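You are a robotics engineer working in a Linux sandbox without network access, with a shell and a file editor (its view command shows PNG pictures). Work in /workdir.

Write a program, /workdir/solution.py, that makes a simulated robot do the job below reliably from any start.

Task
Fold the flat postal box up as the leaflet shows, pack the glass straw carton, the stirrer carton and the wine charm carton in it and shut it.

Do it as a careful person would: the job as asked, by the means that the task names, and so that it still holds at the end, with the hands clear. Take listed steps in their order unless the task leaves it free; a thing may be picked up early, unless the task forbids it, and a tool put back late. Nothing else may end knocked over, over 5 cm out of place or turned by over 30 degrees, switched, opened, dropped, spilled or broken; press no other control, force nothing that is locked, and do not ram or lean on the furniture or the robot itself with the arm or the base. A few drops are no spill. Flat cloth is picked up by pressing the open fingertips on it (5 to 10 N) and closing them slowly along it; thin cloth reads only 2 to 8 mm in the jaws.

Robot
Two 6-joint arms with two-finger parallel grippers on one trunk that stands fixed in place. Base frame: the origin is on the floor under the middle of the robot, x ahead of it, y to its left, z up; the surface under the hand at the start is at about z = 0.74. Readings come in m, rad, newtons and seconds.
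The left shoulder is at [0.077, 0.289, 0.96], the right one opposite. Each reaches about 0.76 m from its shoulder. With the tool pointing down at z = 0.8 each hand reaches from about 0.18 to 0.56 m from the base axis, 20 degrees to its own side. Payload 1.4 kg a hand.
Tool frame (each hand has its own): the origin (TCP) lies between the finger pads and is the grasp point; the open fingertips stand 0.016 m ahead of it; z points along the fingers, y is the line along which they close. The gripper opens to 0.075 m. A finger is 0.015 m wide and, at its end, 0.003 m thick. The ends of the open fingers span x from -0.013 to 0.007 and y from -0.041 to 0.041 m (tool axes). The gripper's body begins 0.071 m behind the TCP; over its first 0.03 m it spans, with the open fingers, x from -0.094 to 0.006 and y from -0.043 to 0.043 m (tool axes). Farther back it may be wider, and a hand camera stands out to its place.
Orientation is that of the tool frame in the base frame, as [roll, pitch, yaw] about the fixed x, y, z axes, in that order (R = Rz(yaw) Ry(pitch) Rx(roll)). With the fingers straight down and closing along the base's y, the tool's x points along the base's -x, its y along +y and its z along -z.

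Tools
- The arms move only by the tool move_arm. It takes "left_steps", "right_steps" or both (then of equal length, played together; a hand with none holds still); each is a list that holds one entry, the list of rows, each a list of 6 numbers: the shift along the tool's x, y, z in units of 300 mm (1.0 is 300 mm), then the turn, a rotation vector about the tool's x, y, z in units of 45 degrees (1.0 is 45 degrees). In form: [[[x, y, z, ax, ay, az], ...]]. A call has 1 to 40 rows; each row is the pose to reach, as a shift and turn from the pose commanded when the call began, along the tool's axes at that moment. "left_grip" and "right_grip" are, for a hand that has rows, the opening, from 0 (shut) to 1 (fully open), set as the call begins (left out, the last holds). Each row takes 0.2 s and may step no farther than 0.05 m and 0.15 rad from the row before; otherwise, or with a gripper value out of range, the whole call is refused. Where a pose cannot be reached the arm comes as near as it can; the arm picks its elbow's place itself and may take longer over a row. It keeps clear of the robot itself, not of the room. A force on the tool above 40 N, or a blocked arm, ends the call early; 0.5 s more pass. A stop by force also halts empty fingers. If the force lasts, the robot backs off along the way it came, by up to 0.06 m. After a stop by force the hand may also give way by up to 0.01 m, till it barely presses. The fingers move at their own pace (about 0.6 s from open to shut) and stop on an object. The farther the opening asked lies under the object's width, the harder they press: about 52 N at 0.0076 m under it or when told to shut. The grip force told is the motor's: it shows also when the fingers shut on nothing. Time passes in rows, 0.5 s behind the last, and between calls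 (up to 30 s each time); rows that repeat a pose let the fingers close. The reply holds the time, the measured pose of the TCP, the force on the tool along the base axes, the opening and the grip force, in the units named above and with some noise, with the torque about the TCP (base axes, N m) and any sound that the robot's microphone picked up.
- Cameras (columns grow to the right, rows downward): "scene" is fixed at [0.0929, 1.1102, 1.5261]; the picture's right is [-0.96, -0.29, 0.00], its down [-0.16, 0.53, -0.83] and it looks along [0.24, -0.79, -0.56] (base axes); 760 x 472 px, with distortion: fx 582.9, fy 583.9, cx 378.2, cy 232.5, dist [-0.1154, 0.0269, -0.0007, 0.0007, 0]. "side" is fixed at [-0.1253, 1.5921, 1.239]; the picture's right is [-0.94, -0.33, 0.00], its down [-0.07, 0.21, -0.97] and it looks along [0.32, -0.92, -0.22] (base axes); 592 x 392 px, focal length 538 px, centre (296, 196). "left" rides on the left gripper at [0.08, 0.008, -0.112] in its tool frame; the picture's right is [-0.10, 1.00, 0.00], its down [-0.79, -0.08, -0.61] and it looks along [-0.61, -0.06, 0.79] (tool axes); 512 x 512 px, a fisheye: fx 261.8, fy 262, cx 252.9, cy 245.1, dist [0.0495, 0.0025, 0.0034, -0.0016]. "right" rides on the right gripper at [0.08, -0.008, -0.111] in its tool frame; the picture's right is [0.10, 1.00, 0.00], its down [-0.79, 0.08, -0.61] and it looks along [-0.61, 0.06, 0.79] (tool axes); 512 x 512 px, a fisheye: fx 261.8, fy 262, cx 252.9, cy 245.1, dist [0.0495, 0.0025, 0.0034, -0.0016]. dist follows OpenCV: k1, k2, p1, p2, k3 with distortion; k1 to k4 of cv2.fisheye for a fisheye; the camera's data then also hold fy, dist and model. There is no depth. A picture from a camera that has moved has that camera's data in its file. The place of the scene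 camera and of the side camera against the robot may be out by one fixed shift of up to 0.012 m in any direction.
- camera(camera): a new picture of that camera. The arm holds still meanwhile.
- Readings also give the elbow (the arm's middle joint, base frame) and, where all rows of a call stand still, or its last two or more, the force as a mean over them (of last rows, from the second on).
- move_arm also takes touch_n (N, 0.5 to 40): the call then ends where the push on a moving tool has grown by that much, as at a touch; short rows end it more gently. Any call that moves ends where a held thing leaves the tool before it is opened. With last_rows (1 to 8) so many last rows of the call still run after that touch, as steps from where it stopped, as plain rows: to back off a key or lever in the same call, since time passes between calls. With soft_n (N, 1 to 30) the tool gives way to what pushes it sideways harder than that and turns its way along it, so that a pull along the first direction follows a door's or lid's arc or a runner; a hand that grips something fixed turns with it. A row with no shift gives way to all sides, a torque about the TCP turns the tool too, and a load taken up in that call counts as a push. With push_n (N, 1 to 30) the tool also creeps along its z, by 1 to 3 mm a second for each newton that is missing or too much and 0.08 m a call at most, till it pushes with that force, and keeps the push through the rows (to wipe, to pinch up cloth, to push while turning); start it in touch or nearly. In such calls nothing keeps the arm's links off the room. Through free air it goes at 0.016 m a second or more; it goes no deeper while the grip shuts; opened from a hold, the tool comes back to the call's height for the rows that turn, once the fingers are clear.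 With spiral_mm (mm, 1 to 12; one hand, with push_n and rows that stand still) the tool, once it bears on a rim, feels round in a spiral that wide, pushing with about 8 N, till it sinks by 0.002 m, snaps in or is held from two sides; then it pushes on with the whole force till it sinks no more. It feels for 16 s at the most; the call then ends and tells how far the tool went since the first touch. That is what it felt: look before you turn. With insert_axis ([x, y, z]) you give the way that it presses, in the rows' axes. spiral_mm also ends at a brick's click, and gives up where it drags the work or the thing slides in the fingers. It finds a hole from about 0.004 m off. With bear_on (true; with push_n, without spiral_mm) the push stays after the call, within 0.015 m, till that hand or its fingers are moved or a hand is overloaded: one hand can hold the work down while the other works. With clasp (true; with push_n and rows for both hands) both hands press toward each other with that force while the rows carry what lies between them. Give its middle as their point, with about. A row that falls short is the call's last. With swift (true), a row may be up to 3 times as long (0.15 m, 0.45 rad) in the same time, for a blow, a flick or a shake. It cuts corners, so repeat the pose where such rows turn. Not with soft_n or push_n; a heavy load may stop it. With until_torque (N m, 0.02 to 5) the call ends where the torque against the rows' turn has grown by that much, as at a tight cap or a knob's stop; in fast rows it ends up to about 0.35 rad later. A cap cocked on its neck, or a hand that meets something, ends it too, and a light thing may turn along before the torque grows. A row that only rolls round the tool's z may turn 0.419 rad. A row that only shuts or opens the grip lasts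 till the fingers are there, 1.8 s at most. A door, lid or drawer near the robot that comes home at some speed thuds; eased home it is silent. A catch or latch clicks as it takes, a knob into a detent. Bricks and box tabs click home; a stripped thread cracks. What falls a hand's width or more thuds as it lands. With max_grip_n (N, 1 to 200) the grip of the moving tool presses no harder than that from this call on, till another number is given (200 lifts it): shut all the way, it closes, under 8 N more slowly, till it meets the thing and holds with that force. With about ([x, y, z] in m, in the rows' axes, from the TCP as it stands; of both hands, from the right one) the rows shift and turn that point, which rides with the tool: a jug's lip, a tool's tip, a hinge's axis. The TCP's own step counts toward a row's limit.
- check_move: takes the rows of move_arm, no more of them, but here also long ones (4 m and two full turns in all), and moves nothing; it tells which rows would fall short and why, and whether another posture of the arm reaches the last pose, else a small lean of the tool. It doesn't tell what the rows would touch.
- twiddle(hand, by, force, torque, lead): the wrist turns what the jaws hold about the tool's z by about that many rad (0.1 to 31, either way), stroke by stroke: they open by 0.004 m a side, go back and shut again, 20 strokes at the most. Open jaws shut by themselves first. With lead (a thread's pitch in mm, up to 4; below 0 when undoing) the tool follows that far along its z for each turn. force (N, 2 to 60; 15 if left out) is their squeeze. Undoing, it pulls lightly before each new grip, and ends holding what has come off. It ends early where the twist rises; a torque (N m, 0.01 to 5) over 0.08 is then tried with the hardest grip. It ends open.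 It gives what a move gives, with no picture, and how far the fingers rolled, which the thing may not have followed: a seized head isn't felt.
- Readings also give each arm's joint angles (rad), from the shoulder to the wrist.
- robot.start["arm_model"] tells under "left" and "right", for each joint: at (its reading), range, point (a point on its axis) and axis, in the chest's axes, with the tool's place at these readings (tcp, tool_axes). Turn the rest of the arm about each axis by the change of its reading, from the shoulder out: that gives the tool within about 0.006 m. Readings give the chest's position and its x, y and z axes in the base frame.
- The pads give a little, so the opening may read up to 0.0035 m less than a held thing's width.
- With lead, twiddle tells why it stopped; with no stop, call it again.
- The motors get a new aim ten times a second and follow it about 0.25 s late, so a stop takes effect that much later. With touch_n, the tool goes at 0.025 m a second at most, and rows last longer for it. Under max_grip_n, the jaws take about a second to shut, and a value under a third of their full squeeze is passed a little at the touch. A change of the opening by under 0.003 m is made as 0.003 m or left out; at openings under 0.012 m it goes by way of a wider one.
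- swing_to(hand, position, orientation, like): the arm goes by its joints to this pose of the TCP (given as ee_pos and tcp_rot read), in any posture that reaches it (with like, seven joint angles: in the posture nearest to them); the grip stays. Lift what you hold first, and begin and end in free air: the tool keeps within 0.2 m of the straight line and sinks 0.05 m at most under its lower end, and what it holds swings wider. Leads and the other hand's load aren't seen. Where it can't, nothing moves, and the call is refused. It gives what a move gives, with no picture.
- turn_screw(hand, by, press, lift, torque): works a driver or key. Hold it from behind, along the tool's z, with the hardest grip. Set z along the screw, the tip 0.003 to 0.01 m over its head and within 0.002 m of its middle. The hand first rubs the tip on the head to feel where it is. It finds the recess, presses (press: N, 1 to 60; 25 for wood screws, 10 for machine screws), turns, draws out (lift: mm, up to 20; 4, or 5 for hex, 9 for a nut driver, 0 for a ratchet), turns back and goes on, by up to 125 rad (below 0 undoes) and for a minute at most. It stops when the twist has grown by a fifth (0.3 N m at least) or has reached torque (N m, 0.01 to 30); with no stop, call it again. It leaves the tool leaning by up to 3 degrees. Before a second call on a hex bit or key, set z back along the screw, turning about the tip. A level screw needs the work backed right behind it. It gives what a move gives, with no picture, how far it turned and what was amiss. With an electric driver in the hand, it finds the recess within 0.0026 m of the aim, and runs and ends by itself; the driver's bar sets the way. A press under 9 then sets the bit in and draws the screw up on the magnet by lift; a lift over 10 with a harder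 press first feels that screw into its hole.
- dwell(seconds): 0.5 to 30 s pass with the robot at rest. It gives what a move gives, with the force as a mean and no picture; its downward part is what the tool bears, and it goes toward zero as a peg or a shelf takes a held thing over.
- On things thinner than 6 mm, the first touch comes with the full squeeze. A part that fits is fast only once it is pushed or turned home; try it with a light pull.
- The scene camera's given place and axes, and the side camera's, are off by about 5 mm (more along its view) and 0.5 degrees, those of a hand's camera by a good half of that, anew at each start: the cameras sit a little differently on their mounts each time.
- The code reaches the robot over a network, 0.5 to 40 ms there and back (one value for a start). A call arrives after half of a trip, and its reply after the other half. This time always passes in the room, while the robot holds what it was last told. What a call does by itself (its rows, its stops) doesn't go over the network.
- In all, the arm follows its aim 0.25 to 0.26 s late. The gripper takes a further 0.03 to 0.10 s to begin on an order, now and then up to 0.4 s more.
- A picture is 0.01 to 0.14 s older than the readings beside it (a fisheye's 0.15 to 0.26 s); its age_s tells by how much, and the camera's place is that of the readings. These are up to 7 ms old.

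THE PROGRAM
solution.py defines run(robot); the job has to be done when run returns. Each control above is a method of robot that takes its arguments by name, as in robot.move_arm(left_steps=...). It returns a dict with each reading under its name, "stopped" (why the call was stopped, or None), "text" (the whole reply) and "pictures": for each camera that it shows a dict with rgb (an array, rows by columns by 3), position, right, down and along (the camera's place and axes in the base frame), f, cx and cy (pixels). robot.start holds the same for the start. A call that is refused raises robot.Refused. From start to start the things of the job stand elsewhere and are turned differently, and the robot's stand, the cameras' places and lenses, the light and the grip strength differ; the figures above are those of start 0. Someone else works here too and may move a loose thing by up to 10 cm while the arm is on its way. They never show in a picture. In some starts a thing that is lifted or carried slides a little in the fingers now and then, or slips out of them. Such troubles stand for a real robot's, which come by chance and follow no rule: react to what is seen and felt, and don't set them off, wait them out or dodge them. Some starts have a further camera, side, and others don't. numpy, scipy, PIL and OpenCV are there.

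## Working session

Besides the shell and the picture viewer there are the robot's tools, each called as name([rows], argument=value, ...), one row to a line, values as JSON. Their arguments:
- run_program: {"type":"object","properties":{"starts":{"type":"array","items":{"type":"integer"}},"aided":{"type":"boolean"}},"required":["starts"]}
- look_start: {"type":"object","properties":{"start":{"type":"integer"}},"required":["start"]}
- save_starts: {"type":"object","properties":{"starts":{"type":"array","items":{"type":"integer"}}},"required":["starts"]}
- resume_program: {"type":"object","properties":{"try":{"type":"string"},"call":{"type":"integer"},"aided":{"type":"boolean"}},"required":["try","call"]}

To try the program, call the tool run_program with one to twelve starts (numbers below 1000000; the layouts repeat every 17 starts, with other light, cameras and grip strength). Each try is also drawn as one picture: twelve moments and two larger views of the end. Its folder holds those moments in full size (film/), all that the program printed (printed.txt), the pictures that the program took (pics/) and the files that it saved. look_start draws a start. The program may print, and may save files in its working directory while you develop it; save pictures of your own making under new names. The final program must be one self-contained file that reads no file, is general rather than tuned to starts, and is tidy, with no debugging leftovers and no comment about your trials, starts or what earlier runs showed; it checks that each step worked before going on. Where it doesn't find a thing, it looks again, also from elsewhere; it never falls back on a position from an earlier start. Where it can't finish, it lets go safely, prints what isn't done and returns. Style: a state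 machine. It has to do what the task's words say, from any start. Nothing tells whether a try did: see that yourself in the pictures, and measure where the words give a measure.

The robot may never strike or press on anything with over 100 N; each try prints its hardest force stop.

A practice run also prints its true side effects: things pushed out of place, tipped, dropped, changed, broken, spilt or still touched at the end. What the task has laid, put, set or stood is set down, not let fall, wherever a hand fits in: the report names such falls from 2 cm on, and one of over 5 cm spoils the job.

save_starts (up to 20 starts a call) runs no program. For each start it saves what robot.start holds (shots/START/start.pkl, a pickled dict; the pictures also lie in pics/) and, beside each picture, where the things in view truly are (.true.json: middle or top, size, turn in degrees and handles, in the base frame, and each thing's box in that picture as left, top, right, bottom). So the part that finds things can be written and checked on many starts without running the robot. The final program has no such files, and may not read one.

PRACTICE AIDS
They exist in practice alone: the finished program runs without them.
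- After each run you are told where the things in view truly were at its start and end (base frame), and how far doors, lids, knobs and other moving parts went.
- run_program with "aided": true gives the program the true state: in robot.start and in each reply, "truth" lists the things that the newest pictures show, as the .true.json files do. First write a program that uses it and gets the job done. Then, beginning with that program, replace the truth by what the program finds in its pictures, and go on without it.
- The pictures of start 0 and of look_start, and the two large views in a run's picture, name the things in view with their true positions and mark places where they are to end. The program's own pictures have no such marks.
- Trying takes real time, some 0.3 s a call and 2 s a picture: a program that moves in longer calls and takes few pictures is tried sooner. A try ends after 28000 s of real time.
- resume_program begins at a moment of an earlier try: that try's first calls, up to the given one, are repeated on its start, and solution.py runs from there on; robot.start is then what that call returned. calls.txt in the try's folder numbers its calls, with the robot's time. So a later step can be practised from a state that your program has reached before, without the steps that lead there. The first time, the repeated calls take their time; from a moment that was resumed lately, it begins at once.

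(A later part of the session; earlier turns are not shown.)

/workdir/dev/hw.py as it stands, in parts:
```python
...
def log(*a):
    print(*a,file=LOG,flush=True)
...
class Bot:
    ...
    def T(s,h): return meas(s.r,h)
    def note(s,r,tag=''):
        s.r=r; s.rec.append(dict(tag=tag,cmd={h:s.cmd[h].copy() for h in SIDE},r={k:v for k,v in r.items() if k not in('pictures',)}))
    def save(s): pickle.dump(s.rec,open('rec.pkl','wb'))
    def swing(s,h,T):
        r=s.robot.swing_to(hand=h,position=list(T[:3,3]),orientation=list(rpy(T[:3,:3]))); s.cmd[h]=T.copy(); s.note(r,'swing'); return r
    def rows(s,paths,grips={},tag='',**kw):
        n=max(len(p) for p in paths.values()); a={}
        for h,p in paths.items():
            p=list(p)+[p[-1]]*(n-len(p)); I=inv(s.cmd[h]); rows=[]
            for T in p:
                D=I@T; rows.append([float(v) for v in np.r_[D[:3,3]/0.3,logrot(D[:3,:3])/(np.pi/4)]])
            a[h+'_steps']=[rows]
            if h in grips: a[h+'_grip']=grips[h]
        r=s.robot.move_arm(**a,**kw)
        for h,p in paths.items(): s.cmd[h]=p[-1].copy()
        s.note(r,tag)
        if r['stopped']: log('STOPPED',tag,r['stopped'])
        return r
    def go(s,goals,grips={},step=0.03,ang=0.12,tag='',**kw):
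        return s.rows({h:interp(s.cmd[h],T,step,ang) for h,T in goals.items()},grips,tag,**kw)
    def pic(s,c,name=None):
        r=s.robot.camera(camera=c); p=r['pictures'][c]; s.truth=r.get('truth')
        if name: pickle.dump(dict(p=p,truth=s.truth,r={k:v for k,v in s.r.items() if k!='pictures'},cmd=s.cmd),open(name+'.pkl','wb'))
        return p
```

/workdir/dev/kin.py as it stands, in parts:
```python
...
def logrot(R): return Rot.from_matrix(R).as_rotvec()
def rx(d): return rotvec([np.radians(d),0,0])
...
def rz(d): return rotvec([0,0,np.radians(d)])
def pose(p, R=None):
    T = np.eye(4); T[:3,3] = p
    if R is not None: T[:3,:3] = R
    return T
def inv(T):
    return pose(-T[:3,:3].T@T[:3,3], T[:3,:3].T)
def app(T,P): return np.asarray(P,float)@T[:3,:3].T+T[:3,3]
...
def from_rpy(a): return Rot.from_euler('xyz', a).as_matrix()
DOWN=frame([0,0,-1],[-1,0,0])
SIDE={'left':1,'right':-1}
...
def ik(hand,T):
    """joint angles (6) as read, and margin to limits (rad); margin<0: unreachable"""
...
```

```bash
cd /workdir/dev; cat ../runs/004_start0/log.txt; python3 - <<'E'
import pickle
from kin import *
np.set_printoptions(precision=1,suppress=True,linewidth=150)
rec=pickle.load(open('../runs/004_start0/rec.pkl','rb'))
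h='left'; pq=None
for e in rec[:26]:
    qc=ik(h,e['cmd'][h])[0]; T=pose(e['r'][h+'_ee_pos'],from_rpy(e['r'][h+'_tcp_rot'])); qm=ik(h,T)[0]
    if pq is not None: print(e['tag'][:5].ljust(5),e['r']['time'],'dq',(qc-pq)*1e3,'err',(qm-qc)*1e3,'mm',(T[:3,3]-e['cmd'][h][:3,3])*1e3,e['r'][h+'_contact_force'])
    pq=qc
E
```

```text
0.77 [0.4168, 0.4046, 0.7641] [3.11, -0.03, 3.074] [-0.4, -0.5, 0.9]
0.766 [0.417, 0.4053, 0.7598] [3.11, -0.03, 3.075] [-0.7, -0.3, 1.5]
0.762 [0.4167, 0.405, 0.7559] [3.11, -0.03, 3.075] [-0.1, 0.3, 2.4]
0.758 [0.4166, 0.4052, 0.7547] [3.11, -0.028, 3.075] [-0.2, -1.2, 3.5]
0.754 [0.4167, 0.4053, 0.7543] [3.11, -0.026, 3.075] [-3.3, -1.4, 6.8]
0.75 [0.4169, 0.4053, 0.7541] [3.11, -0.026, 3.075] [-1.1, -0.6, 7.9]
0.746 [0.4169, 0.4052, 0.7537] [3.11, -0.026, 3.075] [-3.0, -1.3, 9.7]
0.742 [0.4169, 0.4054, 0.7533] [3.11, -0.026, 3.075] [-3.6, -1.2, 11.1]
0.738 [0.4169, 0.4055, 0.753] [3.11, -0.028, 3.075] [-4.7, -2.5, 12.6]
0.734 [0.4168, 0.4056, 0.7529] [3.11, -0.028, 3.075] [-6.2, -2.9, 14.1]
0.73 [0.4169, 0.4056, 0.7526] [3.11, -0.028, 3.075] [-4.8, -1.8, 17.2]
0.726 [0.4168, 0.406, 0.7521] [3.11, -0.028, 3.075] [-5.0, -2.5, 19.1]
0.73 [0.4169, 0.4057, 0.7524] [3.11, -0.028, 3.075] [-4.7, -2.0, 17.7]
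0.736 [0.417, 0.4057, 0.7528] [3.11, -0.028, 3.075] [-2.4, -2.1, 13.9]
0.742 [0.4171, 0.4056, 0.7533] [3.11, -0.028, 3.075] [-0.9, -0.3, 9.7]
0.748 [0.417, 0.4054, 0.7539] [3.11, -0.028, 3.075] [-2.1, -0.7, 8.8]
0.754 [0.4171, 0.4052, 0.7544] [3.11, -0.028, 3.075] [1.2, -0.4, 6.5]
0.76 [0.4169, 0.4051, 0.7552] [3.11, -0.03, 3.075] [-0.1, -0.9, 2.9]
0.766 [0.4161, 0.4048, 0.7555] [3.112, -0.031, 3.075] [1.1, 0.5, 1.3]
0.772 [0.4136, 0.4043, 0.7566] [3.116, -0.042, 3.075] [1.8, -0.4, -2.3]
0.778 [0.41, 0.4033, 0.7587] [3.119, -0.056, 3.075] [1.4, -1.0, -3.2]
swing 1.9 dq [0. 0. 0. 0. 0. 0.] err [ -1.9 -12.8  -3.    1.5  11.2   6.7] mm [2.  1.9 4.5] [-5.2, 1.7, 0.3]
big   4.2 dq [-174.6  193.3    9.1 -183.  -506.1  537.7] err [  2.1 -12.1  -9.1  13.   12.7  -9.4] mm [1.2 1.2 4.7] [0.2, -0.3, 2.1]
dwell 5.7 dq [0. 0. 0. 0. 0. 0.] err [  1.8 -12.2  -8.5  12.6  12.7  -9.6] mm [1.1 1.3 4.6] [0.8, -0.3, 1.4]
small 6.4 dq [  0.6  -6.   16.7 -11.   -0.    0.6] err [ 2.1 -5.8 -8.6 11.4 12.  -8.1] mm [0.7 1.1 2.5] [1.4, -0.2, 1.2]
small 7.1 dq [  0.6  -5.9  16.6 -11.   -0.    0.7] err [ 2.5  0.2 -8.3 10.7 12.1 -6.9] mm [0.1 0.9 0.4] [4.2, 0.5, 0.3]
small 7.8 dq [  0.6  -5.8  16.4 -11.   -0.    0.7] err [ 1.7  4.8 -4.7  7.2 12.  -6.6] mm [-0.9  1.2 -1.8] [4.8, 0.5, -0.6]
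small 8.6 dq [  0.6  -5.7  16.3 -10.9  -0.    0.7] err [ 2.2 11.3 -9.4 13.2 13.6 -7. ] mm [-1.4  1.2 -3. ] [4.2, 0.3, -1.1]
big   11.1 dq [   3.5 -372.9  436.9 -202.1  114.6 -406. ] err [ -2.1  13.6  -8.2  11.3 -10.1   6.1] mm [-0.9 -1.2 -0.8] [3.5, 0.2, -0.5]
small 11.8 dq [ 2.  -8.7 13.5 -5.6  0.2  2.2] err [ -2.8  13.7  -5.    8.3 -10.2   5.3] mm [-1.4 -1.  -1.4] [3.8, 0.6, -0.3]
small 12.5 dq [ 2.1 -8.8 13.5 -5.5  0.3  2.2] err [ -4.8  14.3  -6.9   9.3 -10.2   0.9] mm [-0.9 -0.3 -1.2] [7.3, 1.0, -2.0]
small 13.2 dq [ 2.1 -8.8 13.4 -5.5  0.3  2.3] err [ -4.9  11.3  -5.2  12.5 -10.7   1. ] mm [-1.9 -0.4 -0.7] [4.4, 0.5, -0.9]
small 14.0 dq [ 2.2 -8.8 13.3 -5.4  0.3  2.3] err [ -4.4  14.6  -8.   10.7 -10.4  -0.8] mm [-0.9 -0.4 -1. ] [3.8, 1.0, 0.1]
big   15.7 dq [ -71.2  -13.5 -391.5  337.2  231.2 -655.8] err [  3.1   8.6  18.1 -12.7  -9.1  10. ] mm [-2.9 -3.1 -6.8] [-1.3, -1.5, -2.5]
small 16.4 dq [ -4.8   9.  -12.7   4.5  -0.9  -4.8] err [ 2.9 -0.  10.3 -7.2 -9.4  3.8] mm [-1.3 -2.8 -2.4] [-2.6, -1.2, -0.9]
small 17.1 dq [ -4.7   9.  -12.9   4.6  -0.9  -4.7] err [  5.7 -10.   13.8  -8.5  -9.4   7.1] mm [-1.6 -3.8 -0.3] [-3.2, -1.4, -0.8]
small 17.9 dq [ -4.7   9.1 -13.    4.7  -0.9  -4.7] err [  4.1 -13.5  12.6  -7.6  -7.2   5. ] mm [-1.3 -2.8  1.1] [-4.4, -1.2, -1.2]
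small 18.6 dq [ -4.6   9.1 -13.1   4.7  -0.9  -4.6] err [  5.8 -11.3  14.5 -11.9  -6.9   6.7] mm [-0.9 -3.4 -0. ] [-4.4, -1.2, -2.2]
big   20.5 dq [ 816.7  -24.9  323.2 -317.9  707.1  177.9] err [ -1.4 -15.6 -11.4  13.8 -11.2  -3.6] mm [ 1.  -2.3  5.8] [-0.9, 0.7, 1.6]
small 21.2 dq [ -9.4  -1.5  -1.8  -2.2  -2.  -10.7] err [  3.1 -12.4  -6.6   9.7  -9.9   4. ] mm [-0.4 -2.9  3.8] [-2.2, 1.3, 1.6]
small 21.9 dq [ -9.3  -1.4  -1.9  -2.2  -2.  -10.6] err [  5.2 -12.2  -2.    6.8  -7.4   6.1] mm [-1.2 -2.6  2.9] [-0.6, -0.4, 1.2]
small 22.6 dq [ -9.3  -1.3  -2.1  -2.1  -2.  -10.6] err [ 4.6 -9.6 -1.2  8.5 -4.5  5. ] mm [-1.5 -1.6  2.3] [-2.2, 0.0, 1.7]
small 23.4 dq [ -9.3  -1.1  -2.2  -2.   -2.1 -10.5] err [  4.8 -10.1   2.6   8.2  -3.9   5.1] mm [-2.4 -0.8  1.6] [-1.4, 0.3, 0.3]
big   27.1 dq [-911.6   17.5 -124.8  200.  -645.8  890.7] err [  0.1  -8.1   8.3  -6.6   8.9 -11.3] mm [-1.2  1.6 -0.1] [-3.1, -0.8, -0.7]
dwell 28.6 dq [0. 0. 0. 0. 0. 0.] err [ -0.1  -7.7   7.7  -6.4   8.8 -11.6] mm [-1.1  1.7 -0.1] [-3.4, -0.3, -0.5]
small 29.3 dq [  5.5  -0.4  10.2 -10.3   0.7   5.4] err [ -2.6  -7.1  -2.1   2.    8.3 -10. ] mm [0.2 2.6 2. ] [-0.5, 0.6, 0.9]
```

```bash
cd /workdir/dev; python3 - <<'E'
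import pickle
from kin import *
np.set_printoptions(precision=1,suppress=True,linewidth=150)
rec=pickle.load(open('../runs/004_start0/rec.pkl','rb'))
for i,e in enumerate(rec):
    if e['tag'] in('big',''):
      o=[]
      for h in SIDE:
        qc=ik(h,e['cmd'][h])[0]; T=pose(e['r'][h+'_ee_pos'],from_rpy(e['r'][h+'_tcp_rot'])); qm=ik(h,T)[0]
        o+=[(T[:3,3]-e['cmd'][h][:3,3])*1e3,logrot(T[:3,:3]@e['cmd'][h][:3,:3].T)*1e3]
      ex=[l for l in e['r']['text'].split('\n') if not l.startswith(('left','right','time','chest'))]
      print(i,*o,ex)
E
```

```text
2 [1.2 1.2 4.7] [ 12.7 -12.5 -10.5] [-0.9 -0.3 -1.3] [-11.8   3.8  14. ] []
8 [-0.9 -1.2 -0.8] [-10.8  19.    6.5] [-1.1 -0.8 -9. ] [-10.   21.7  -3.7] []
13 [-2.9 -3.1 -6.8] [-11.8  14.9   4.9] [ 0.6 -0.7 -2.1] [ 5.9 17.5  2.9] []
18 [ 1.  -2.3  5.8] [-15.2  -1.6  -3.9] [ 1.9  0.2 -0.9] [10.6  4.6 -7.5] []
23 [-1.2  1.6 -0.1] [ 11.8  -5.2 -10.1] [-1.5  0.1  2.4] [13.2 -6.8 -6.8] []
29 [-0.4 -2.1 -0.2] [-7.9  9.4 11.5] [-2.7  0.3 -6.4] [ 5.5 21.  -2.5] []
34 [-2.8  0.6  1.6] [ 13.2 -11.    3.9] [ 4.7 -0.3  0.3] [ -9.  -13.3  10.3] []
39 [-1.7  0.3  1.1] [-13.9  -8.1  -4.7] [ 0.2 -0.2 -0. ] [-6.6  5.  -7.7] []
44 [-0.9 -0.2 -2.5] [11.6 15.1  4. ] [-1.  -0.2 -1.1] [12.9  0.2  4.6] []
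50 [-1.5 -2.6 -0.9] [-6.9 17.9 -1.7] [-2.3 -0.6  2.1] [ -6.4 -11.3  -6.1] []
55 [-1.  -1.9  2.7] [ 8.9 -7.7  6.1] [-1.1 -0.   1.1] [13.4 -2.4  1.6] []
60 [-1.3 -2.  -4.1] [-11.4  20.4  11.6] [-2.   2.4 -3.3] [-1.  17.8 -1.6] []
65 [ 9.7 -0.9 -2.8] [ 14.9  43.8 -72.8] [  8.4 -36.7   5.3] [-198.4   -8.6  444. ] []
71 [ 13.2  -4.5 -14.9] [  4.9  19.  -62. ] [37.8 45.7 19.7] [-192.5    5.6  425.2] []
76 [ 10.1   0.5 -19.8] [ 25.8  46.4 -47. ] [ 20.4 -27.8   8.2] [-188.8   16.3  440.4] []
81 [ 12.5   2.9 -19.3] [ 22.3  49.4 -69. ] [ -6.1 -21.1  -1.7] [-194.2   -6.7  428.9] []
86 [  3.3   1.2 -15.6] [  4.2  23.2 -61.5] [51.9  9.8 26.9] [-204.6  -11.9  427.4] []
92 [ 11.    8.9 -12. ] [ 31.6  42.5 -56.5] [ -9.4 -26.6  -5.9] [-188.2   11.4  435.5] []
97 [  4.8   9.8 -13.1] [  7.2  33.2 -59.7] [51.1 11.  26.2] [-173.9   -8.1  433.3] []
102 [ 10.1   8.4 -12.2] [ 31.7  39.4 -69.8] [22.  28.2 14.5] [-195.7   -5.   430. ] []
107 [  7.    7.7 -11.5] [ 10.6  29.1 -48.4] [45.2 22.6 14.9] [-178.2   12.2  449.1] []
113 [ 10.5   2.2 -12. ] [  9.1  28.  -65.4] [-10.8  17.4  -7.7] [-192.9   14.   414.6] []
118 [  5.8  -4.3 -16.7] [ 30.3  23.6 -67.9] [-19.7   0.   -6.7] [-196.   -11.5  419. ] []
123 [  7.1   6.9 -11.9] [  7.6  49.3 -47.7] [20.9  8.3  7. ] [-180.    17.2  436.1] []
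128 [16.6  3.  -9. ] [ 30.5  27.  -69. ] [ 24.1 -10.1  11.6] [-177.3  -22.2  429.9] []
129 [18.3  4.8 -5.1] [ 32.5  24.9 -68. ] [ 24.  -10.1  11.5] [-177.3  -22.2  429.9] []
```

```bash
cd /workdir/dev; python3 - <<'E'
import pickle
from kin import *
np.set_printoptions(precision=3,suppress=True,linewidth=150)
rec=pickle.load(open('../runs/004_start0/rec.pkl','rb'))
for i in (64,65):
    e=rec[i]; print(e['r']['text'] if i==65 else '', e['r']['time'],e['r'].keys() if i==65 else '')
    for h in SIDE: print(h,e['cmd'][h][:3,3],ik(h,e['cmd'][h]))
E
```

```text
 70.4 
left [0.397 0.33  0.843] (array([-0.018,  0.457,  1.813,  0.823,  1.57 , -0.582]), np.float64(0.7118003768344967))
right [ 0.359 -0.279  0.89 ] (array([ 0.399,  0.154,  2.14 ,  0.655,  2.09 , -0.383]), np.float64(0.8799089655346255))
time: 72.8
left_ee_pos: [0.278, 0.3055, 0.8879]
left_tcp_rot: [-2.986, 0.489, -2.875]
left_contact_force: [3.2, 0.3, 0.7]
left_torque: [0.01, 0.0, -0.08]
left_opening: 0.075
left_grasp_force: 0.2
left_joint angles: [-0.117, -0.475, 0.0, 2.594, 0.518, 1.487, 0.133]
left_elbow: [-0.04, 0.2879, 1.1949]
left hand out of reach, approached as far as the arm can: row 9 (row 9: the arm would meet the robot's body; short by 0.01 m and 0.07 rad)
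right_ee_pos: [0.3411, -0.1987, 0.8821]
right_tcp_rot: [-2.983, 0.101, 2.885]
right_contact_force: [-2.5, -0.7, -0.3]
right_torque: [-0.05, -0.05, 0.0]
right_opening: 0.075
right_grasp_force: 0.1
right_joint angles: [0.365, 0.311, 0.0, 1.855, 0.988, 1.759, 0.632]
right_elbow: [0.154, -0.2639, 1.211]
left joints allow a turn about the tool's z of: [2.443, -2.094]
right joints allow a turn about the tool's z of: [1.396, -2.793]
chest position: [0.0001, 0.0001, 0.9599]
chest axes: [[1.0, 0.0, 0.0], [0.0, 1.0, 0.0], [0.0, 0.0, 1.0]] 72.8 dict_keys(['stopped', 'text', 'time', 'left_ee_pos', 'left_tcp_rot', 'left_contact_force', 'left_torque', 'left_opening', 'left_grasp_force', 'left_joint angles', 'left_elbow', 'left hand out of reach, approached as far as the arm can', 'right_ee_pos', 'right_tcp_rot', 'right_contact_force', 'right_torque', 'right_opening', 'right_grasp_force', 'right_joint angles', 'right_elbow', "left joints allow a turn about the tool's z of", "right joints allow a turn about the tool's z of", 'chest position', 'chest axes'])
left [0.268 0.306 0.891] (array([-0.128, -0.583,  2.647,  0.526,  1.5  ,  0.196]), np.float64(0.40652657788410496))
right [ 0.333 -0.162  0.877] (array([0.341, 0.267, 1.941, 0.923, 1.566, 1.052]), np.float64(0.6122134715631224))
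```

```bash
cd /workdir/dev && python3 - <<'E'
s=open('hw.py').read()
s=s.replace("""        if r['stopped']: log('STOPPED',tag,r['stopped'])
""","""        if r['stopped']: log('STOPPED',tag,r['stopped'])
        for k in r:
            if 'reach' in k: log('SHORT',tag,k,r[k])
""")
s+='''
TIP=np.array([0,0,0.016])
SHORT={'front wall':'F','wall top':'T','inner wall':'I','left side':'L','right side':'R','left front ear':'lf','right front ear':'rf','left back ear':'lb','right back ear':'rb','back wall':'B','lid':'D','left lid wing':'lw','right lid wing':'rw','lid flap':'P'}
def angles(truth):
    d={SHORT[t['name'][16:]]:t['now'] for t in truth or [] if 'now' in t and t['name'][16:] in SHORT}
    return ' '.join(f'{k}={d[k]:.0f}' for k in SHORT.values() if k in d and abs(d[k])>0.6)
def true_box(truth):
    T={t['name']:t for t in truth}; b=T['flat postal box']
    return pose([b['centre'][0],b['centre'][1],0.74],rz(b['yaw']+90))
def tip_pose(B,p,R,tip=TIP):
    R=B[:3,:3]@R; return pose(app(B,p)-R@tip,R)
def report(b,B,tag,hs=('left',)):
    r=b.r; o=f'{tag} t={r["time"]}'
    for h in hs:
        o+=f' {h[0]} tip {np.round(app(inv(B)@b.T(h),TIP)*1e3,1)} F {np.round(np.array(r[h+"_contact_force"])@B[:3,:3],0)}'
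    if r.get('truth'):
        bx=[t for t in r['truth'] if t['name']=='flat postal box']
        if bx: o+=f' box {np.round(app(inv(B),bx[0]["centre"])*1e3).astype(int)} {bx[0]["yaw"]:.0f} {bx[0].get("tilt")}'
        o+=' '+angles(r['truth'])
    for k in r:
        if 'sound' in k or 'heard' in k: o+=f' {k}:{r[k]}'
    log(o)
'''
open('hw.py','w').write(s)
E
cat > e1.py <<'E'
def run(robot):
    b=Bot(robot); B=true_box(robot.start['truth'])
    Rr=rx(35)@rz(60)@DOWN
    Rl=rx(-30)@DOWN
    b.swing('left',tip_pose(B,[0,0.17,0.08],Rl))
    b.swing('right',tip_pose(B,[0,-0.04,0.08],Rr))
    b.go({'left':tip_pose(B,[0,0.17,0.02],Rl),'right':tip_pose(B,[0,-0.04,0.02],Rr)},{'left':0,'right':0})
    report(b,B,'above',SIDE)
    b.go({'left':tip_pose(B,[0,0.17,-0.008],Rl),'right':tip_pose(B,[0,-0.04,-0.022],Rr)},step=0.006)
    report(b,B,'down',SIDE)
    b.pic('left','p0');b.pic('scene','s0')
    for v in (0.16,0.15,0.14):
        b.go({'left':tip_pose(B,[0,v,-0.006],Rl)},step=0.004); report(b,B,f'v{v}')
    b.pic('left','p1')
    for a in list(range(0,131,10)):
        rr=0.053-0.014*min(1,max(0.3,(120-a)/60))
        p=[0,0.1015+rr*np.cos(np.radians(a)),0.003+0.05*np.sin(np.radians(a)) if a<70 else 0.045]
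        if a>=70: p[1]=0.1015+0.042/np.tan(np.radians(a))-0.005
        b.go({'left':tip_pose(B,p,Rl)},step=0.004); report(b,B,f'a{a}')
        if a in (20,60,130): b.pic('left',f'pa{a}')
    b.go({'left':tip_pose(B,[0,0.16,0.08],Rl)},step=0.01); report(b,B,'away')
    for k in range(3):
        b.note(robot.dwell(seconds=3)); report(b,B,'dwell')
    b.pic('scene','s1'); report(b,B,'end')
    b.save()
E
cat kin.py hw.py e1.py > ../solution.py
```

```text
(no output)
```

run_program(starts=[0], aided=true)

```text
start 0: the program ran to its end; ended at 37 s after 32 calls; force stops 0; side effects: postal box is still touched; picture: runs/005_start0/film.png
truly, at the start (base frame, m): flat postal box middle [0.393, 0.166, 0.741], turned -92.0 degrees; glass straw carton middle [0.25, -0.158, 0.753], turned 71.0 degrees; flat postal box inside top [0.395, 0.166, 0.743], turned -92.0 degrees; stirrer carton middle [0.319, -0.185, 0.753], turned 68.0 degrees; wine charm carton middle [0.387, -0.213, 0.754], turned 65.0 degrees; white order tray middle [0.319, -0.185, 0.746], turned 68.0 degrees; flat postal box front wall middle [0.29, 0.169, 0.741], turned to -0.0 degrees (shut 90.0, open 0.0); flat postal box wall top middle [0.26, 0.17, 0.741], turned to -0.0 degrees (shut 90.0, open 0.0); flat postal box right front ear middle [0.287, 0.041, 0.741], turned to -0.0 degrees (shut 90.0, open 0.0); flat postal box inner wall middle [0.231, 0.171, 0.741], turned to 0.0 degrees (shut 90.0, open 0.0); flat postal box right side middle [0.39, 0.038, 0.741], turned to 0.0 degrees (shut 90.0, open 0.0); flat postal box left front ear middle [0.295, 0.297, 0.741], turned to -0.0 degrees (shut 90.0, open 0.0); flat postal box back wall middle [0.497, 0.162,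 0.741], turned to -0.0 degrees (shut 90.0, open 0.0); flat postal box left side middle [0.397, 0.294, 0.741], turned to 0.0 degrees (shut 90.0, open 0.0); flat postal box right back ear middle [0.492, 0.035, 0.741], turned to 0.0 degrees (shut 90.0, open 0.0); flat postal box left back ear middle [0.5, 0.29, 0.741], turned to 0.0 degrees (shut 90.0, open 0.0)
truly, at the end (base frame, m): flat postal box middle [0.395, 0.169, 0.741], turned -92.0 degrees; glass straw carton middle [0.25, -0.158, 0.753], turned 71.0 degrees; flat postal box inside top [0.397, 0.169, 0.743], turned -92.0 degrees; stirrer carton middle [0.319, -0.185, 0.753], turned 68.0 degrees; wine charm carton middle [0.387, -0.213, 0.754], turned 65.0 degrees; flat postal box right side middle [0.391, 0.041, 0.742], turned to 0.0 degrees (shut 90.0, open 0.0); flat postal box left side middle [0.4, 0.297, 0.742], turned to 0.1 degrees (shut 90.0, open 0.0); flat postal box front wall middle [0.292, 0.172, 0.741], turned to 0.0 degrees (shut 90.0, open 0.0); flat postal box back wall middle [0.499, 0.166, 0.741], turned to 0.0 degrees (shut 90.0, open 0.0); flat postal box right front ear middle [0.289, 0.044, 0.742], turned to -0.0 degrees (shut 90.0, open 0.0); flat postal box right back ear middle [0.494, 0.038, 0.742], turned to 0.0 degrees (shut 90.0, open 0.0); flat postal box wall top middle [0.262, 0.173, 0.742], turned to -0.0 degrees (shut 90.0, open 0.0); flat postal box left front ear middle [0.297, 0.3, 0.742], turned to -0.0 degrees (shut 90.0, open 0.0); flat postal box left back ear middle [0.502, 0.294, 0.742], turned to 0.0 degrees (shut 90.0, open 0.0); flat postal box inner wall middle [0.233, 0.174, 0.742], turned to -0.0 degrees (shut 90.0, open 0.0); flat postal box lid middle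 [0.597, 0.163, 0.742], turned to -0.0 degrees (shut 90.0, open 0.0)
truly, parts that move: flat postal box front wall turns from 90 (shut) to 0 (open) degrees: -0 at the start, -0 to -0 on the way, 0 at the end; flat postal box wall top turns from 90 (shut) to 0 (open) degrees: -0 at the start, -0 to -0 on the way, -0 at the end; flat postal box right front ear turns from 90 (shut) to 0 (open) degrees: -0 at the start, -0 to -0 on the way, -0 at the end; flat postal box inner wall turns from 90 (shut) to 0 (open) degrees: 0 at the start, 0 to 0 on the way, -0 at the end; flat postal box right side turns from 90 (shut) to 0 (open) degrees: 0 at the start, 0 to 0 on the way, 0 at the end; flat postal box left front ear turns from 90 (shut) to 0 (open) degrees: -0 at the start, -0 to -0 on the way, -0 at the end; flat postal box back wall turns from 90 (shut) to 0 (open) degrees: -0 at the start, -0 to -0 on the way, 0 at the end; flat postal box left side turns from 90 (shut) to 0 (open) degrees: 0 at the start, 0 to 0.1 on the way, 0.1 at the end
```

```bash
cd /workdir; cat $(ls -d runs/* | tail -1)/log.txt
```

```text
above t=3.9 l tip [  3.2 172.9  24.1] F [-0.  1.  1.] r tip [  0.4 -35.7  29.5] F [-1.  1.  2.] box [0 0 1] -92 0 
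down t=6.0 l tip [  2.8 172.8   1.1] F [-2.  1.  5.] r tip [  3.6 -30.5   6.2] F [-2. -1.  7.] box [2 3 1] -92 0 
v0.16 t=7.2 l tip [  3.2 171.4   1.5] F [4. 6. 4.] box [2 3 1] -92 0 
v0.15 t=8.3 l tip [  4.4 166.8   1.3] F [4. 7. 5.] box [2 3 1] -92 0 
v0.14 t=9.4 l tip [  5.5 160.1   1.2] F [4. 9. 5.] box [2 3 1] -92 0 
a0 t=10.6 l tip [  4.9 160.    2. ] F [4. 7. 1.] box [2 3 1] -92 0 
a10 t=11.7 l tip [  5.3 159.6   3.4] F [ 4.  7. -2.] box [2 3 1] -92 0 
a20 t=12.8 l tip [ -1.3 141.5  13.1] F [ 3.  2. -3.] box [2 3 1] -92 0 
a30 t=13.9 l tip [ -0.8 138.3  20.5] F [ 3.  2. -2.] box [2 3 1] -92 0 
a40 t=15.1 l tip [  0.4 135.1  28.5] F [ 4.  1. -2.] box [2 3 1] -92 0 
a50 t=16.0 l tip [  0.  130.7  34.6] F [ 5.  2. -3.] box [2 3 1] -92 0 
a60 t=16.9 l tip [ -0.1 124.3  40.1] F [ 8.  3. -4.] box [2 3 1] -92 0 
a70 t=18.0 l tip [ -3.1 114.8  38.8] F [ 4.  2. -1.] box [2 3 1] -92 0 
a80 t=18.9 l tip [ -2.1 106.9  39.3] F [ 5.  2. -2.] box [2 3 1] -92 0 
a90 t=19.9 l tip [-3.7 99.3 39.8] F [ 5.  2. -1.] box [2 3 1] -92 0 
a100 t=20.8 l tip [-2.7 91.9 39.3] F [ 5.  3. -2.] box [2 3 1] -92 0 
a110 t=21.7 l tip [-1.9 83.8 39.9] F [ 6.  2. -2.] box [2 3 1] -92 0 
a120 t=22.8 l tip [-3.4 76.  39.6] F [ 3.  1. -1.] box [2 3 1] -92 0 
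a130 t=23.9 l tip [-2.8 65.9 39.6] F [ 5.  2. -3.] box [2 3 1] -92 0 
away t=26.7 l tip [  0.5 157.7  82.8] F [-4. -2.  0.] box [2 3 1] -92 0 
dwell t=30.2 l tip [  0.7 157.9  82.7] F [-4. -2.  0.] box [2 3 1] -92 0 
dwell t=33.7 l tip [  0.8 158.1  82.7] F [-3. -2.  0.] box [2 3 1] -92 0 
dwell t=37.2 l tip [  0.9 158.2  82.7] F [-4. -3.  1.] box [2 3 1] -92 0 
end t=37.2 l tip [  0.9 158.2  82.7] F [-4. -3.  1.] box [2 3 1] -92 0 
```

```bash
cd /workdir/dev; cat > show.py <<'E'
import sys,glob,pickle,cv2,numpy as np
# show.py run name[:x0,y0,x1,y1] ... -> v/a.png
run=sorted(glob.glob('/workdir/runs/*'))[-1] if sys.argv[1]=='-' else glob.glob(f'/workdir/runs/{int(sys.argv[1]):03d}_*')[0]
H=int(sys.argv[2]); cols=int(sys.argv[3]); ims=[]
for a in sys.argv[4:]:
    n,_,c=a.partition(':')
    if n.startswith('film'):
        im=cv2.imread(sorted(glob.glob(f'{run}/film/*'))[int(n[4:])])
    else: im=pickle.load(open(f'{run}/{n}.pkl','rb'))['p']['rgb'][...,::-1]
    if c: x0,y0,x1,y1=map(int,c.split(',')); im=im[y0:y1,x0:x1]
    im=cv2.resize(np.ascontiguousarray(im),(int(im.shape[1]*H/im.shape[0]),H),interpolation=cv2.INTER_CUBIC)
    cv2.putText(im,n,(4,16),0,0.55,(0,255,255),2); ims.append(im)
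rows=[np.hstack(ims[i:i+cols]) for i in range(0,len(ims),cols)]; W=max(r.shape[1] for r in rows)
cv2.imwrite('/workdir/v/a.png',np.vstack([np.pad(r,((0,0),(0,W-r.shape[1]),(0,0))) for r in rows]))
E
python3 show.py - 420 3 p0:150,130,350,330 p1:150,130,350,330 s0:200,60,560,400
```

```text
(no output)
```

View /workdir/v/a.png

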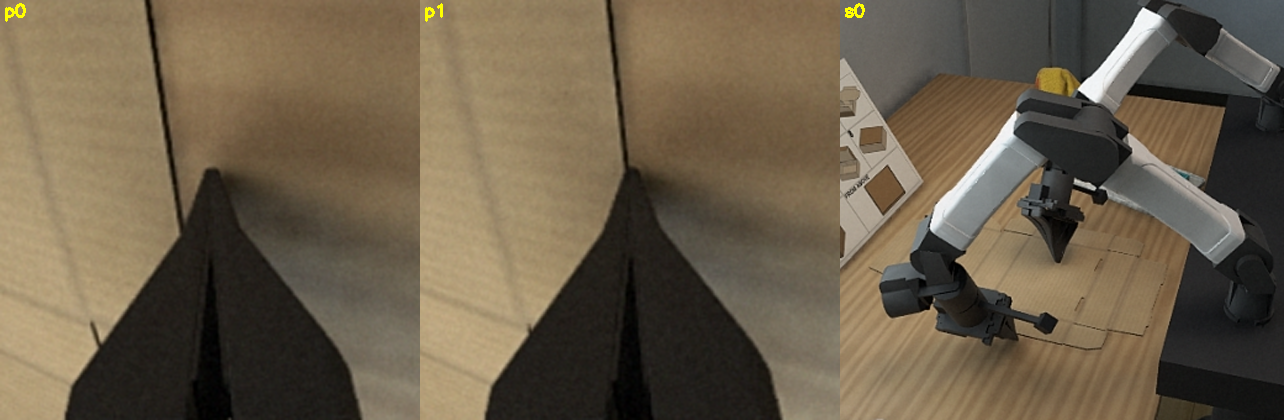

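```bash
cd /workdir/dev && cat > e1.py <<'E'
def run(robot):
    b=Bot(robot); B=true_box(robot.start['truth'])
    Rr=rx(35)@rz(60)@DOWN
    b.swing('left',tip_pose(B,[0,0.17,0.08],DOWN))
    b.swing('right',tip_pose(B,[0,-0.04,0.08],Rr))
    b.go({'right':tip_pose(B,[0,-0.04,0.02],Rr)},{'right':0})
    b.go({'right':tip_pose(B,[0,-0.04,-0.028],Rr)},step=0.006)
    tests=[('closed0',DOWN,0,TIP),('closed10',rx(-10)@DOWN,0,TIP),('pad',rx(-6)@DOWN,1,np.array([0,0.0375,0.016])*[1,-1,1]),
      ('pad+',rx(-6)@DOWN,1,np.array([0,0.0375,0.016])),
      ('back',rz(90)@DOWN,0,np.array([0.006,0,0.016])),('back20',rx(-20)@rz(90)@DOWN,0,np.array([0.006,0,0.016])),('spat',rx(-50)@DOWN,0.3,np.array([0,0.012,0.016]))]
    for name,R,g,tip in tests:
        if name=='pad': continue
        if name=='pad+': R=rx(-6)@DOWN
        B=true_box(b.r['truth'])
        P=lambda v,z: tip_pose(B,[0,v,z],R,tip)
        b.go({'left':P(0.165,0.05)},{'left':g})
        b.go({'left':P(0.162,0.015)},step=0.01)
        b.go({'left':P(0.162,-0.006)},step=0.005); report(b,B,name+' down')
        b.go({'left':P(0.132,-0.004)},step=0.005); report(b,B,' in')
        b.pic('left',name)
        for z in (0.004,0.012,0.02):
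            b.go({'left':P(0.132,z)},step=0.003); report(b,B,' up')
        b.go({'left':P(0.175,0.02)},step=0.01); report(b,B,' out')
        if 'L=' in angles(b.r['truth']):
            b.go({'left':P(0.17,0.07)});b.go({'left':tip_pose(B,[0,0.135,0.07],DOWN)},{'left':0});b.go({'left':tip_pose(B,[0,0.135,-0.005],DOWN)},step=0.01)
            b.go({'left':tip_pose(B,[0,0.135,0.06],DOWN)}); report(b,B,' flattened')
    b.save()
E
cat kin.py hw.py e1.py > ../solution.py
```

```text
(no output)
```

run_program(starts=[0], aided=true)

```text
start 0: the program ran to its end; ended at 80 s after 62 calls; force stops 0; side effects: postal box is still touched; picture: runs/006_start0/film.png
truly, at the start (base frame, m): flat postal box middle [0.393, 0.166, 0.741], turned -92.0 degrees; glass straw carton middle [0.25, -0.158, 0.753], turned 71.0 degrees; flat postal box inside top [0.395, 0.166, 0.743], turned -92.0 degrees; stirrer carton middle [0.319, -0.185, 0.753], turned 68.0 degrees; wine charm carton middle [0.387, -0.213, 0.754], turned 65.0 degrees; white order tray middle [0.319, -0.185, 0.746], turned 68.0 degrees; flat postal box front wall middle [0.29, 0.169, 0.741], turned to -0.0 degrees (shut 90.0, open 0.0); flat postal box wall top middle [0.26, 0.17, 0.741], turned to -0.0 degrees (shut 90.0, open 0.0); flat postal box right front ear middle [0.287, 0.041, 0.741], turned to -0.0 degrees (shut 90.0, open 0.0); flat postal box inner wall middle [0.231, 0.171, 0.741], turned to 0.0 degrees (shut 90.0, open 0.0); flat postal box right side middle [0.39, 0.038, 0.741], turned to 0.0 degrees (shut 90.0, open 0.0); flat postal box left front ear middle [0.295, 0.297, 0.741], turned to -0.0 degrees (shut 90.0, open 0.0); flat postal box back wall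 middle [0.497, 0.162, 0.741], turned to -0.0 degrees (shut 90.0, open 0.0); flat postal box left side middle [0.397, 0.294, 0.741], turned to 0.0 degrees (shut 90.0, open 0.0); flat postal box right back ear middle [0.492, 0.035, 0.741], turned to 0.0 degrees (shut 90.0, open 0.0); flat postal box left back ear middle [0.5, 0.29, 0.741], turned to 0.0 degrees (shut 90.0, open 0.0)
truly, at the end (base frame, m): flat postal box middle [0.398, 0.171, 0.741], turned -92.0 degrees; glass straw carton middle [0.25, -0.158, 0.753], turned 71.0 degrees; flat postal box inside top [0.399, 0.171, 0.743], turned -92.0 degrees; stirrer carton middle [0.319, -0.185, 0.753], turned 68.0 degrees; wine charm carton middle [0.387, -0.213, 0.754], turned 65.0 degrees; flat postal box left side middle [0.402, 0.3, 0.741], turned to 0.0 degrees (shut 90.0, open 0.0); flat postal box right side middle [0.393, 0.043, 0.742], turned to 0.0 degrees (shut 90.0, open 0.0); flat postal box back wall middle [0.501, 0.168, 0.741], turned to 0.0 degrees (shut 90.0, open 0.0); flat postal box front wall middle [0.294, 0.175, 0.741], turned to 0.0 degrees (shut 90.0, open 0.0); flat postal box left back ear middle [0.504, 0.296, 0.742], turned to 0.1 degrees (shut 90.0, open 0.0); flat postal box left front ear middle [0.299, 0.303, 0.742], turned to 0.1 degrees (shut 90.0, open 0.0); flat postal box right back ear middle [0.496, 0.04, 0.742], turned to 0.0 degrees (shut 90.0, open 0.0); flat postal box right front ear middle [0.291, 0.047, 0.742], turned to 0.0 degrees (shut 90.0, open 0.0); flat postal box wall top middle [0.265, 0.176, 0.742], turned to -0.0 degrees (shut 90.0, open 0.0); flat postal box inner wall middle [0.235, 0.177, 0.742], turned to -0.0 degrees (shut 90.0, open 0.0); flat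 postal box lid middle [0.599, 0.165, 0.742], turned to -0.0 degrees (shut 90.0, open 0.0)
truly, parts that move: flat postal box front wall turns from 90 (shut) to 0 (open) degrees: -0 at the start, -0 to -0 on the way, 0 at the end; flat postal box wall top turns from 90 (shut) to 0 (open) degrees: -0 at the start, -0 to -0 on the way, -0 at the end; flat postal box right front ear turns from 90 (shut) to 0 (open) degrees: -0 at the start, -0 to -0 on the way, 0 at the end; flat postal box inner wall turns from 90 (shut) to 0 (open) degrees: 0 at the start, 0 to 0 on the way, -0 at the end; flat postal box right side turns from 90 (shut) to 0 (open) degrees: 0 at the start, 0 to 0 on the way, 0 at the end; flat postal box left front ear turns from 90 (shut) to 0 (open) degrees: -0 at the start, -0 to 0.1 on the way, 0.1 at the end; flat postal box back wall turns from 90 (shut) to 0 (open) degrees: -0 at the start, -0 to -0 on the way, 0 at the end; flat postal box left side turns from 90 (shut) to 0 (open) degrees: 0 at the start, 0 to 5.2 on the way, 0 at the end
```

```bash
cd /workdir; cat $(ls -d runs/* | tail -1)/log.txt
```

```text
closed0 down t=9.9 l tip [  2.5 165.8  -0.1] F [-0.  1.  1.] box [0 0 1] -92 0 
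 in t=11.8 l tip [  2.1 154.4  -1. ] F [ 3.  4. -0.] box [0 0 1] -92 0 
 up t=13.0 l tip [  1.3 154.4  -0.3] F [ 4.  6. -2.] box [0 0 1] -92 0 
 up t=14.1 l tip [  1.3 154.    4.8] F [ 3.  5. -3.] box [0 0 1] -92 0 L=5
 up t=15.2 l tip [ -2.3 140.   12.3] F [ 2. -0. -4.] box [0 0 1] -92 0 
 out t=16.7 l tip [ -3.5 177.3  16.8] F [-4. -1. -1.] box [1 0 1] -92 0 
closed10 down t=20.5 l tip [  2.7 164.6  -0.3] F [-1.  1.  3.] box [0 0 1] -92 0 
 in t=22.4 l tip [  3.7 155.1  -0.6] F [4. 7. 3.] box [0 0 1] -92 0 
 up t=23.5 l tip [  2.9 155.    0.4] F [ 3.  6. -1.] box [0 0 1] -92 0 
 up t=24.7 l tip [  2.6 154.7   3.4] F [ 4.  7. -3.] box [0 0 1] -92 0 L=3
 up t=25.8 l tip [ -2.2 137.2  13.9] F [ 3.  0. -2.] box [0 0 1] -92 0 L=1
 out t=27.3 l tip [  0.1 176.2  21.8] F [-5. -1.  0.] box [0 0 1] -92 0 L=1
 flattened t=32.5 l tip [ -3.4 133.8  54.6] F [ 1.  1. -2.] box [0 0 1] -92 0 
pad+ down t=36.6 l tip [  2.7 126.3   4.4] F [1. 0. 2.] box [0 1 1] -92 0 
 in t=38.5 l tip [  2.2 106.9   2.7] F [1. 2. 1.] box [0 1 1] -92 0 
 up t=39.6 l tip [  0.7 105.    3.9] F [ 2.  1. -0.] box [0 1 1] -92 0 
 up t=40.8 l tip [-3.1 98.9  9.4] F [ 2.  0. -3.] box [0 1 1] -92 0 
 up t=41.9 l tip [-4.8 99.3 16. ] F [-0.  1. -2.] box [0 1 1] -92 0 
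 out t=43.4 l tip [ -4.  138.7  19.1] F [ 0.  0. -3.] box [0 1 1] -92 0 
back down t=49.6 l tip [  3.7 167.    1.5] F [-0. -0.  4.] box [0 0 1] -92 0 
 in t=51.5 l tip [  4.5 161.    1.8] F [2. 7. 6.] box [0 0 1] -92 0 
 up t=52.6 l tip [  4.  160.8   2.6] F [4. 9. 1.] box [0 0 1] -92 0 
 up t=53.8 l tip [  3.2 160.5   5.6] F [ 4.  6. -3.] box [0 0 1] -92 0 L=2
 up t=54.9 l tip [  1.5 149.1  13.6] F [ 3.  1. -3.] box [0 0 1] -92 0 
 out t=56.4 l tip [  0.6 183.   21.4] F [-5. -2.  2.] box [0 0 1] -92 0 
back20 down t=60.4 l tip [  2.2 171.2   4.1] F [-2. -0.  7.] box [0 0 1] -92 0 
 in t=62.3 l tip [  7.  160.2   4. ] F [0. 9. 8.] box [0 0 1] -92 0 
 up t=63.4 l tip [  6.2 160.2   4.9] F [3. 9. 4.] box [0 0 1] -92 0 
 up t=64.5 l tip [  6.7 153.8   7.4] F [ 4.  5. -0.] box [0 0 1] -92 0 
 up t=65.6 l tip [ -1.5 142.3  11.4] F [ 4.  3. -2.] box [0 0 1] -92 0 
 out t=67.2 l tip [ -0.6 180.3  19.1] F [-3. -3.  3.] box [0 0 1] -92 0 
spat down t=73.5 l tip [ -0.3 157.6  10.4] F [-5. -1.  4.] box [0 0 1] -92 0 
 in t=75.4 l tip [  7.2 149.   10.7] F [ 2. 12.  5.] box [0 0 1] -92 0 
 up t=76.6 l tip [  4.1 148.4  11.2] F [ 3. 12.  2.] box [ 1 -1  1] -92 0 
 up t=77.7 l tip [  2.2 148.2  11.4] F [ 3.  9. -0.] box [ 1 -1  1] -92 0 
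 up t=78.8 l tip [  2.9 130.6  21.3] F [ 6.  3. -3.] box [ 1 -1  1] -92 0 
 out t=80.3 l tip [  2.4 165.5  32.6] F [-5. -4.  0.] box [ 1 -1  1] -92 0 
```

```bash
cd /workdir/dev && cat > e1.py <<'E'
def run(robot):
    b=Bot(robot); B=true_box(robot.start['truth'])
    Rr=rx(25)@rz(60)@DOWN
    b.swing('left',tip_pose(B,[0,0.17,0.08],DOWN))
    b.swing('right',tip_pose(B,[0,-0.05,0.08],Rr))
    b.go({'right':tip_pose(B,[0,-0.05,0.02],Rr)},{'right':0})
    b.go({'right':tip_pose(B,[0,-0.05,-0.04],Rr)},step=0.006); report(b,B,'hold',['right'])
    PAD=np.array([0,0.0375,0.016])
    tests=[('pad12',rx(-12)@DOWN,1,PAD,0.132,1),('closed5',rx(-5)@DOWN,0,TIP,0.120,1),('closed5fast',rx(-5)@DOWN,0,TIP,0.125,0),('padfast',rx(-12)@DOWN,1,PAD,0.125,0)]
    for name,R,g,tip,vin,slow in tests:
        B=true_box(b.r['truth'])
        P=lambda v,z: tip_pose(B,[0,v,z],R,tip)
        b.go({'left':P(0.17,0.07)},{'left':g})
        b.go({'left':P(0.166,0.015)},step=0.01)
        b.go({'left':P(0.166,-0.010)},step=0.005); report(b,B,name+' down')
        b.go({'left':P(vin,-0.006)},step=0.005); report(b,B,' in')
        b.pic('left',name)
        for z in ((0.004,0.008,0.011,0.014,0.017,0.02,0.024,0.03) if slow else (0.03,)):
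            b.go({'left':P(vin,z)},step=0.005); report(b,B,f' up{z}')
        b.go({'left':P(0.18,0.02)},step=0.01); report(b,B,' out')
        if 'L=' in angles(b.r['truth']):
            b.go({'left':P(0.18,0.08)});b.go({'left':tip_pose(B,[0,0.135,0.07],DOWN)},{'left':0});b.go({'left':tip_pose(B,[0,0.135,-0.005],DOWN)},step=0.01)
            b.go({'left':tip_pose(B,[0,0.135,0.06],DOWN)}); report(b,B,' flattened')
    b.save()
E
cat kin.py hw.py e1.py > ../solution.py
```

```text
(no output)
```

run_program(starts=[0], aided=true)

```text
start 0: the program ran to its end; ended at 57 s after 46 calls; force stops 0; side effects: postal box is still touched; picture: runs/007_start0/film.png
truly, at the start (base frame, m): flat postal box middle [0.393, 0.166, 0.741], turned -92.0 degrees; glass straw carton middle [0.25, -0.158, 0.753], turned 71.0 degrees; flat postal box inside top [0.395, 0.166, 0.743], turned -92.0 degrees; stirrer carton middle [0.319, -0.185, 0.753], turned 68.0 degrees; wine charm carton middle [0.387, -0.213, 0.754], turned 65.0 degrees; white order tray middle [0.319, -0.185, 0.746], turned 68.0 degrees; flat postal box front wall middle [0.29, 0.169, 0.741], turned to -0.0 degrees (shut 90.0, open 0.0); flat postal box wall top middle [0.26, 0.17, 0.741], turned to -0.0 degrees (shut 90.0, open 0.0); flat postal box right front ear middle [0.287, 0.041, 0.741], turned to -0.0 degrees (shut 90.0, open 0.0); flat postal box inner wall middle [0.231, 0.171, 0.741], turned to 0.0 degrees (shut 90.0, open 0.0); flat postal box right side middle [0.39, 0.038, 0.741], turned to 0.0 degrees (shut 90.0, open 0.0); flat postal box left front ear middle [0.295, 0.297, 0.741], turned to -0.0 degrees (shut 90.0, open 0.0); flat postal box back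 wall middle [0.497, 0.162, 0.741], turned to -0.0 degrees (shut 90.0, open 0.0); flat postal box left side middle [0.397, 0.294, 0.741], turned to 0.0 degrees (shut 90.0, open 0.0); flat postal box right back ear middle [0.492, 0.035, 0.741], turned to 0.0 degrees (shut 90.0, open 0.0); flat postal box left back ear middle [0.5, 0.29, 0.741], turned to 0.0 degrees (shut 90.0, open 0.0)
truly, at the end (base frame, m): flat postal box middle [0.395, 0.168, 0.741], turned -92.0 degrees; glass straw carton middle [0.25, -0.158, 0.753], turned 71.0 degrees; flat postal box inside top [0.397, 0.168, 0.743], turned -92.0 degrees; stirrer carton middle [0.319, -0.185, 0.753], turned 68.0 degrees; wine charm carton middle [0.387, -0.213, 0.754], turned 65.0 degrees; flat postal box left side middle [0.399, 0.297, 0.741], turned to 0.0 degrees (shut 90.0, open 0.0); flat postal box right side middle [0.391, 0.04, 0.741], turned to 0.0 degrees (shut 90.0, open 0.0); flat postal box left back ear middle [0.502, 0.293, 0.742], turned to 0.0 degrees (shut 90.0, open 0.0); flat postal box left front ear middle [0.297, 0.3, 0.742], turned to 0.0 degrees (shut 90.0, open 0.0); flat postal box front wall middle [0.292, 0.172, 0.742], turned to 0.0 degrees (shut 90.0, open 0.0); flat postal box back wall middle [0.498, 0.165, 0.741], turned to 0.0 degrees (shut 90.0, open 0.0); flat postal box right front ear middle [0.289, 0.044, 0.742], turned to 0.0 degrees (shut 90.0, open 0.0); flat postal box right back ear middle [0.494, 0.037, 0.742], turned to 0.0 degrees (shut 90.0, open 0.0); flat postal box wall top middle [0.262, 0.173, 0.742], turned to -0.0 degrees (shut 90.0, open 0.0); flat postal box inner wall middle [0.233, 0.173, 0.742], turned to -0.0 degrees (shut 90.0, open 0.0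); flat postal box left lid wing middle [0.603, 0.279, 0.742], turned to 0.0 degrees (shut 90.0, open 0.0)
truly, parts that move: flat postal box front wall turns from 90 (shut) to 0 (open) degrees: -0 at the start, -0 to -0 on the way, 0 at the end; flat postal box wall top turns from 90 (shut) to 0 (open) degrees: -0 at the start, -0 to -0 on the way, -0 at the end; flat postal box right front ear turns from 90 (shut) to 0 (open) degrees: -0 at the start, -0 to -0 on the way, 0 at the end; flat postal box inner wall turns from 90 (shut) to 0 (open) degrees: 0 at the start, 0 to 0 on the way, -0 at the end; flat postal box right side turns from 90 (shut) to 0 (open) degrees: 0 at the start, 0 to 0 on the way, 0 at the end; flat postal box left front ear turns from 90 (shut) to 0 (open) degrees: -0 at the start, -0 to -0 on the way, 0 at the end; flat postal box back wall turns from 90 (shut) to 0 (open) degrees: -0 at the start, -0 to -0 on the way, 0 at the end; flat postal box left side turns from 90 (shut) to 0 (open) degrees: 0 at the start, 0 to 8.3 on the way, 0 at the end
```

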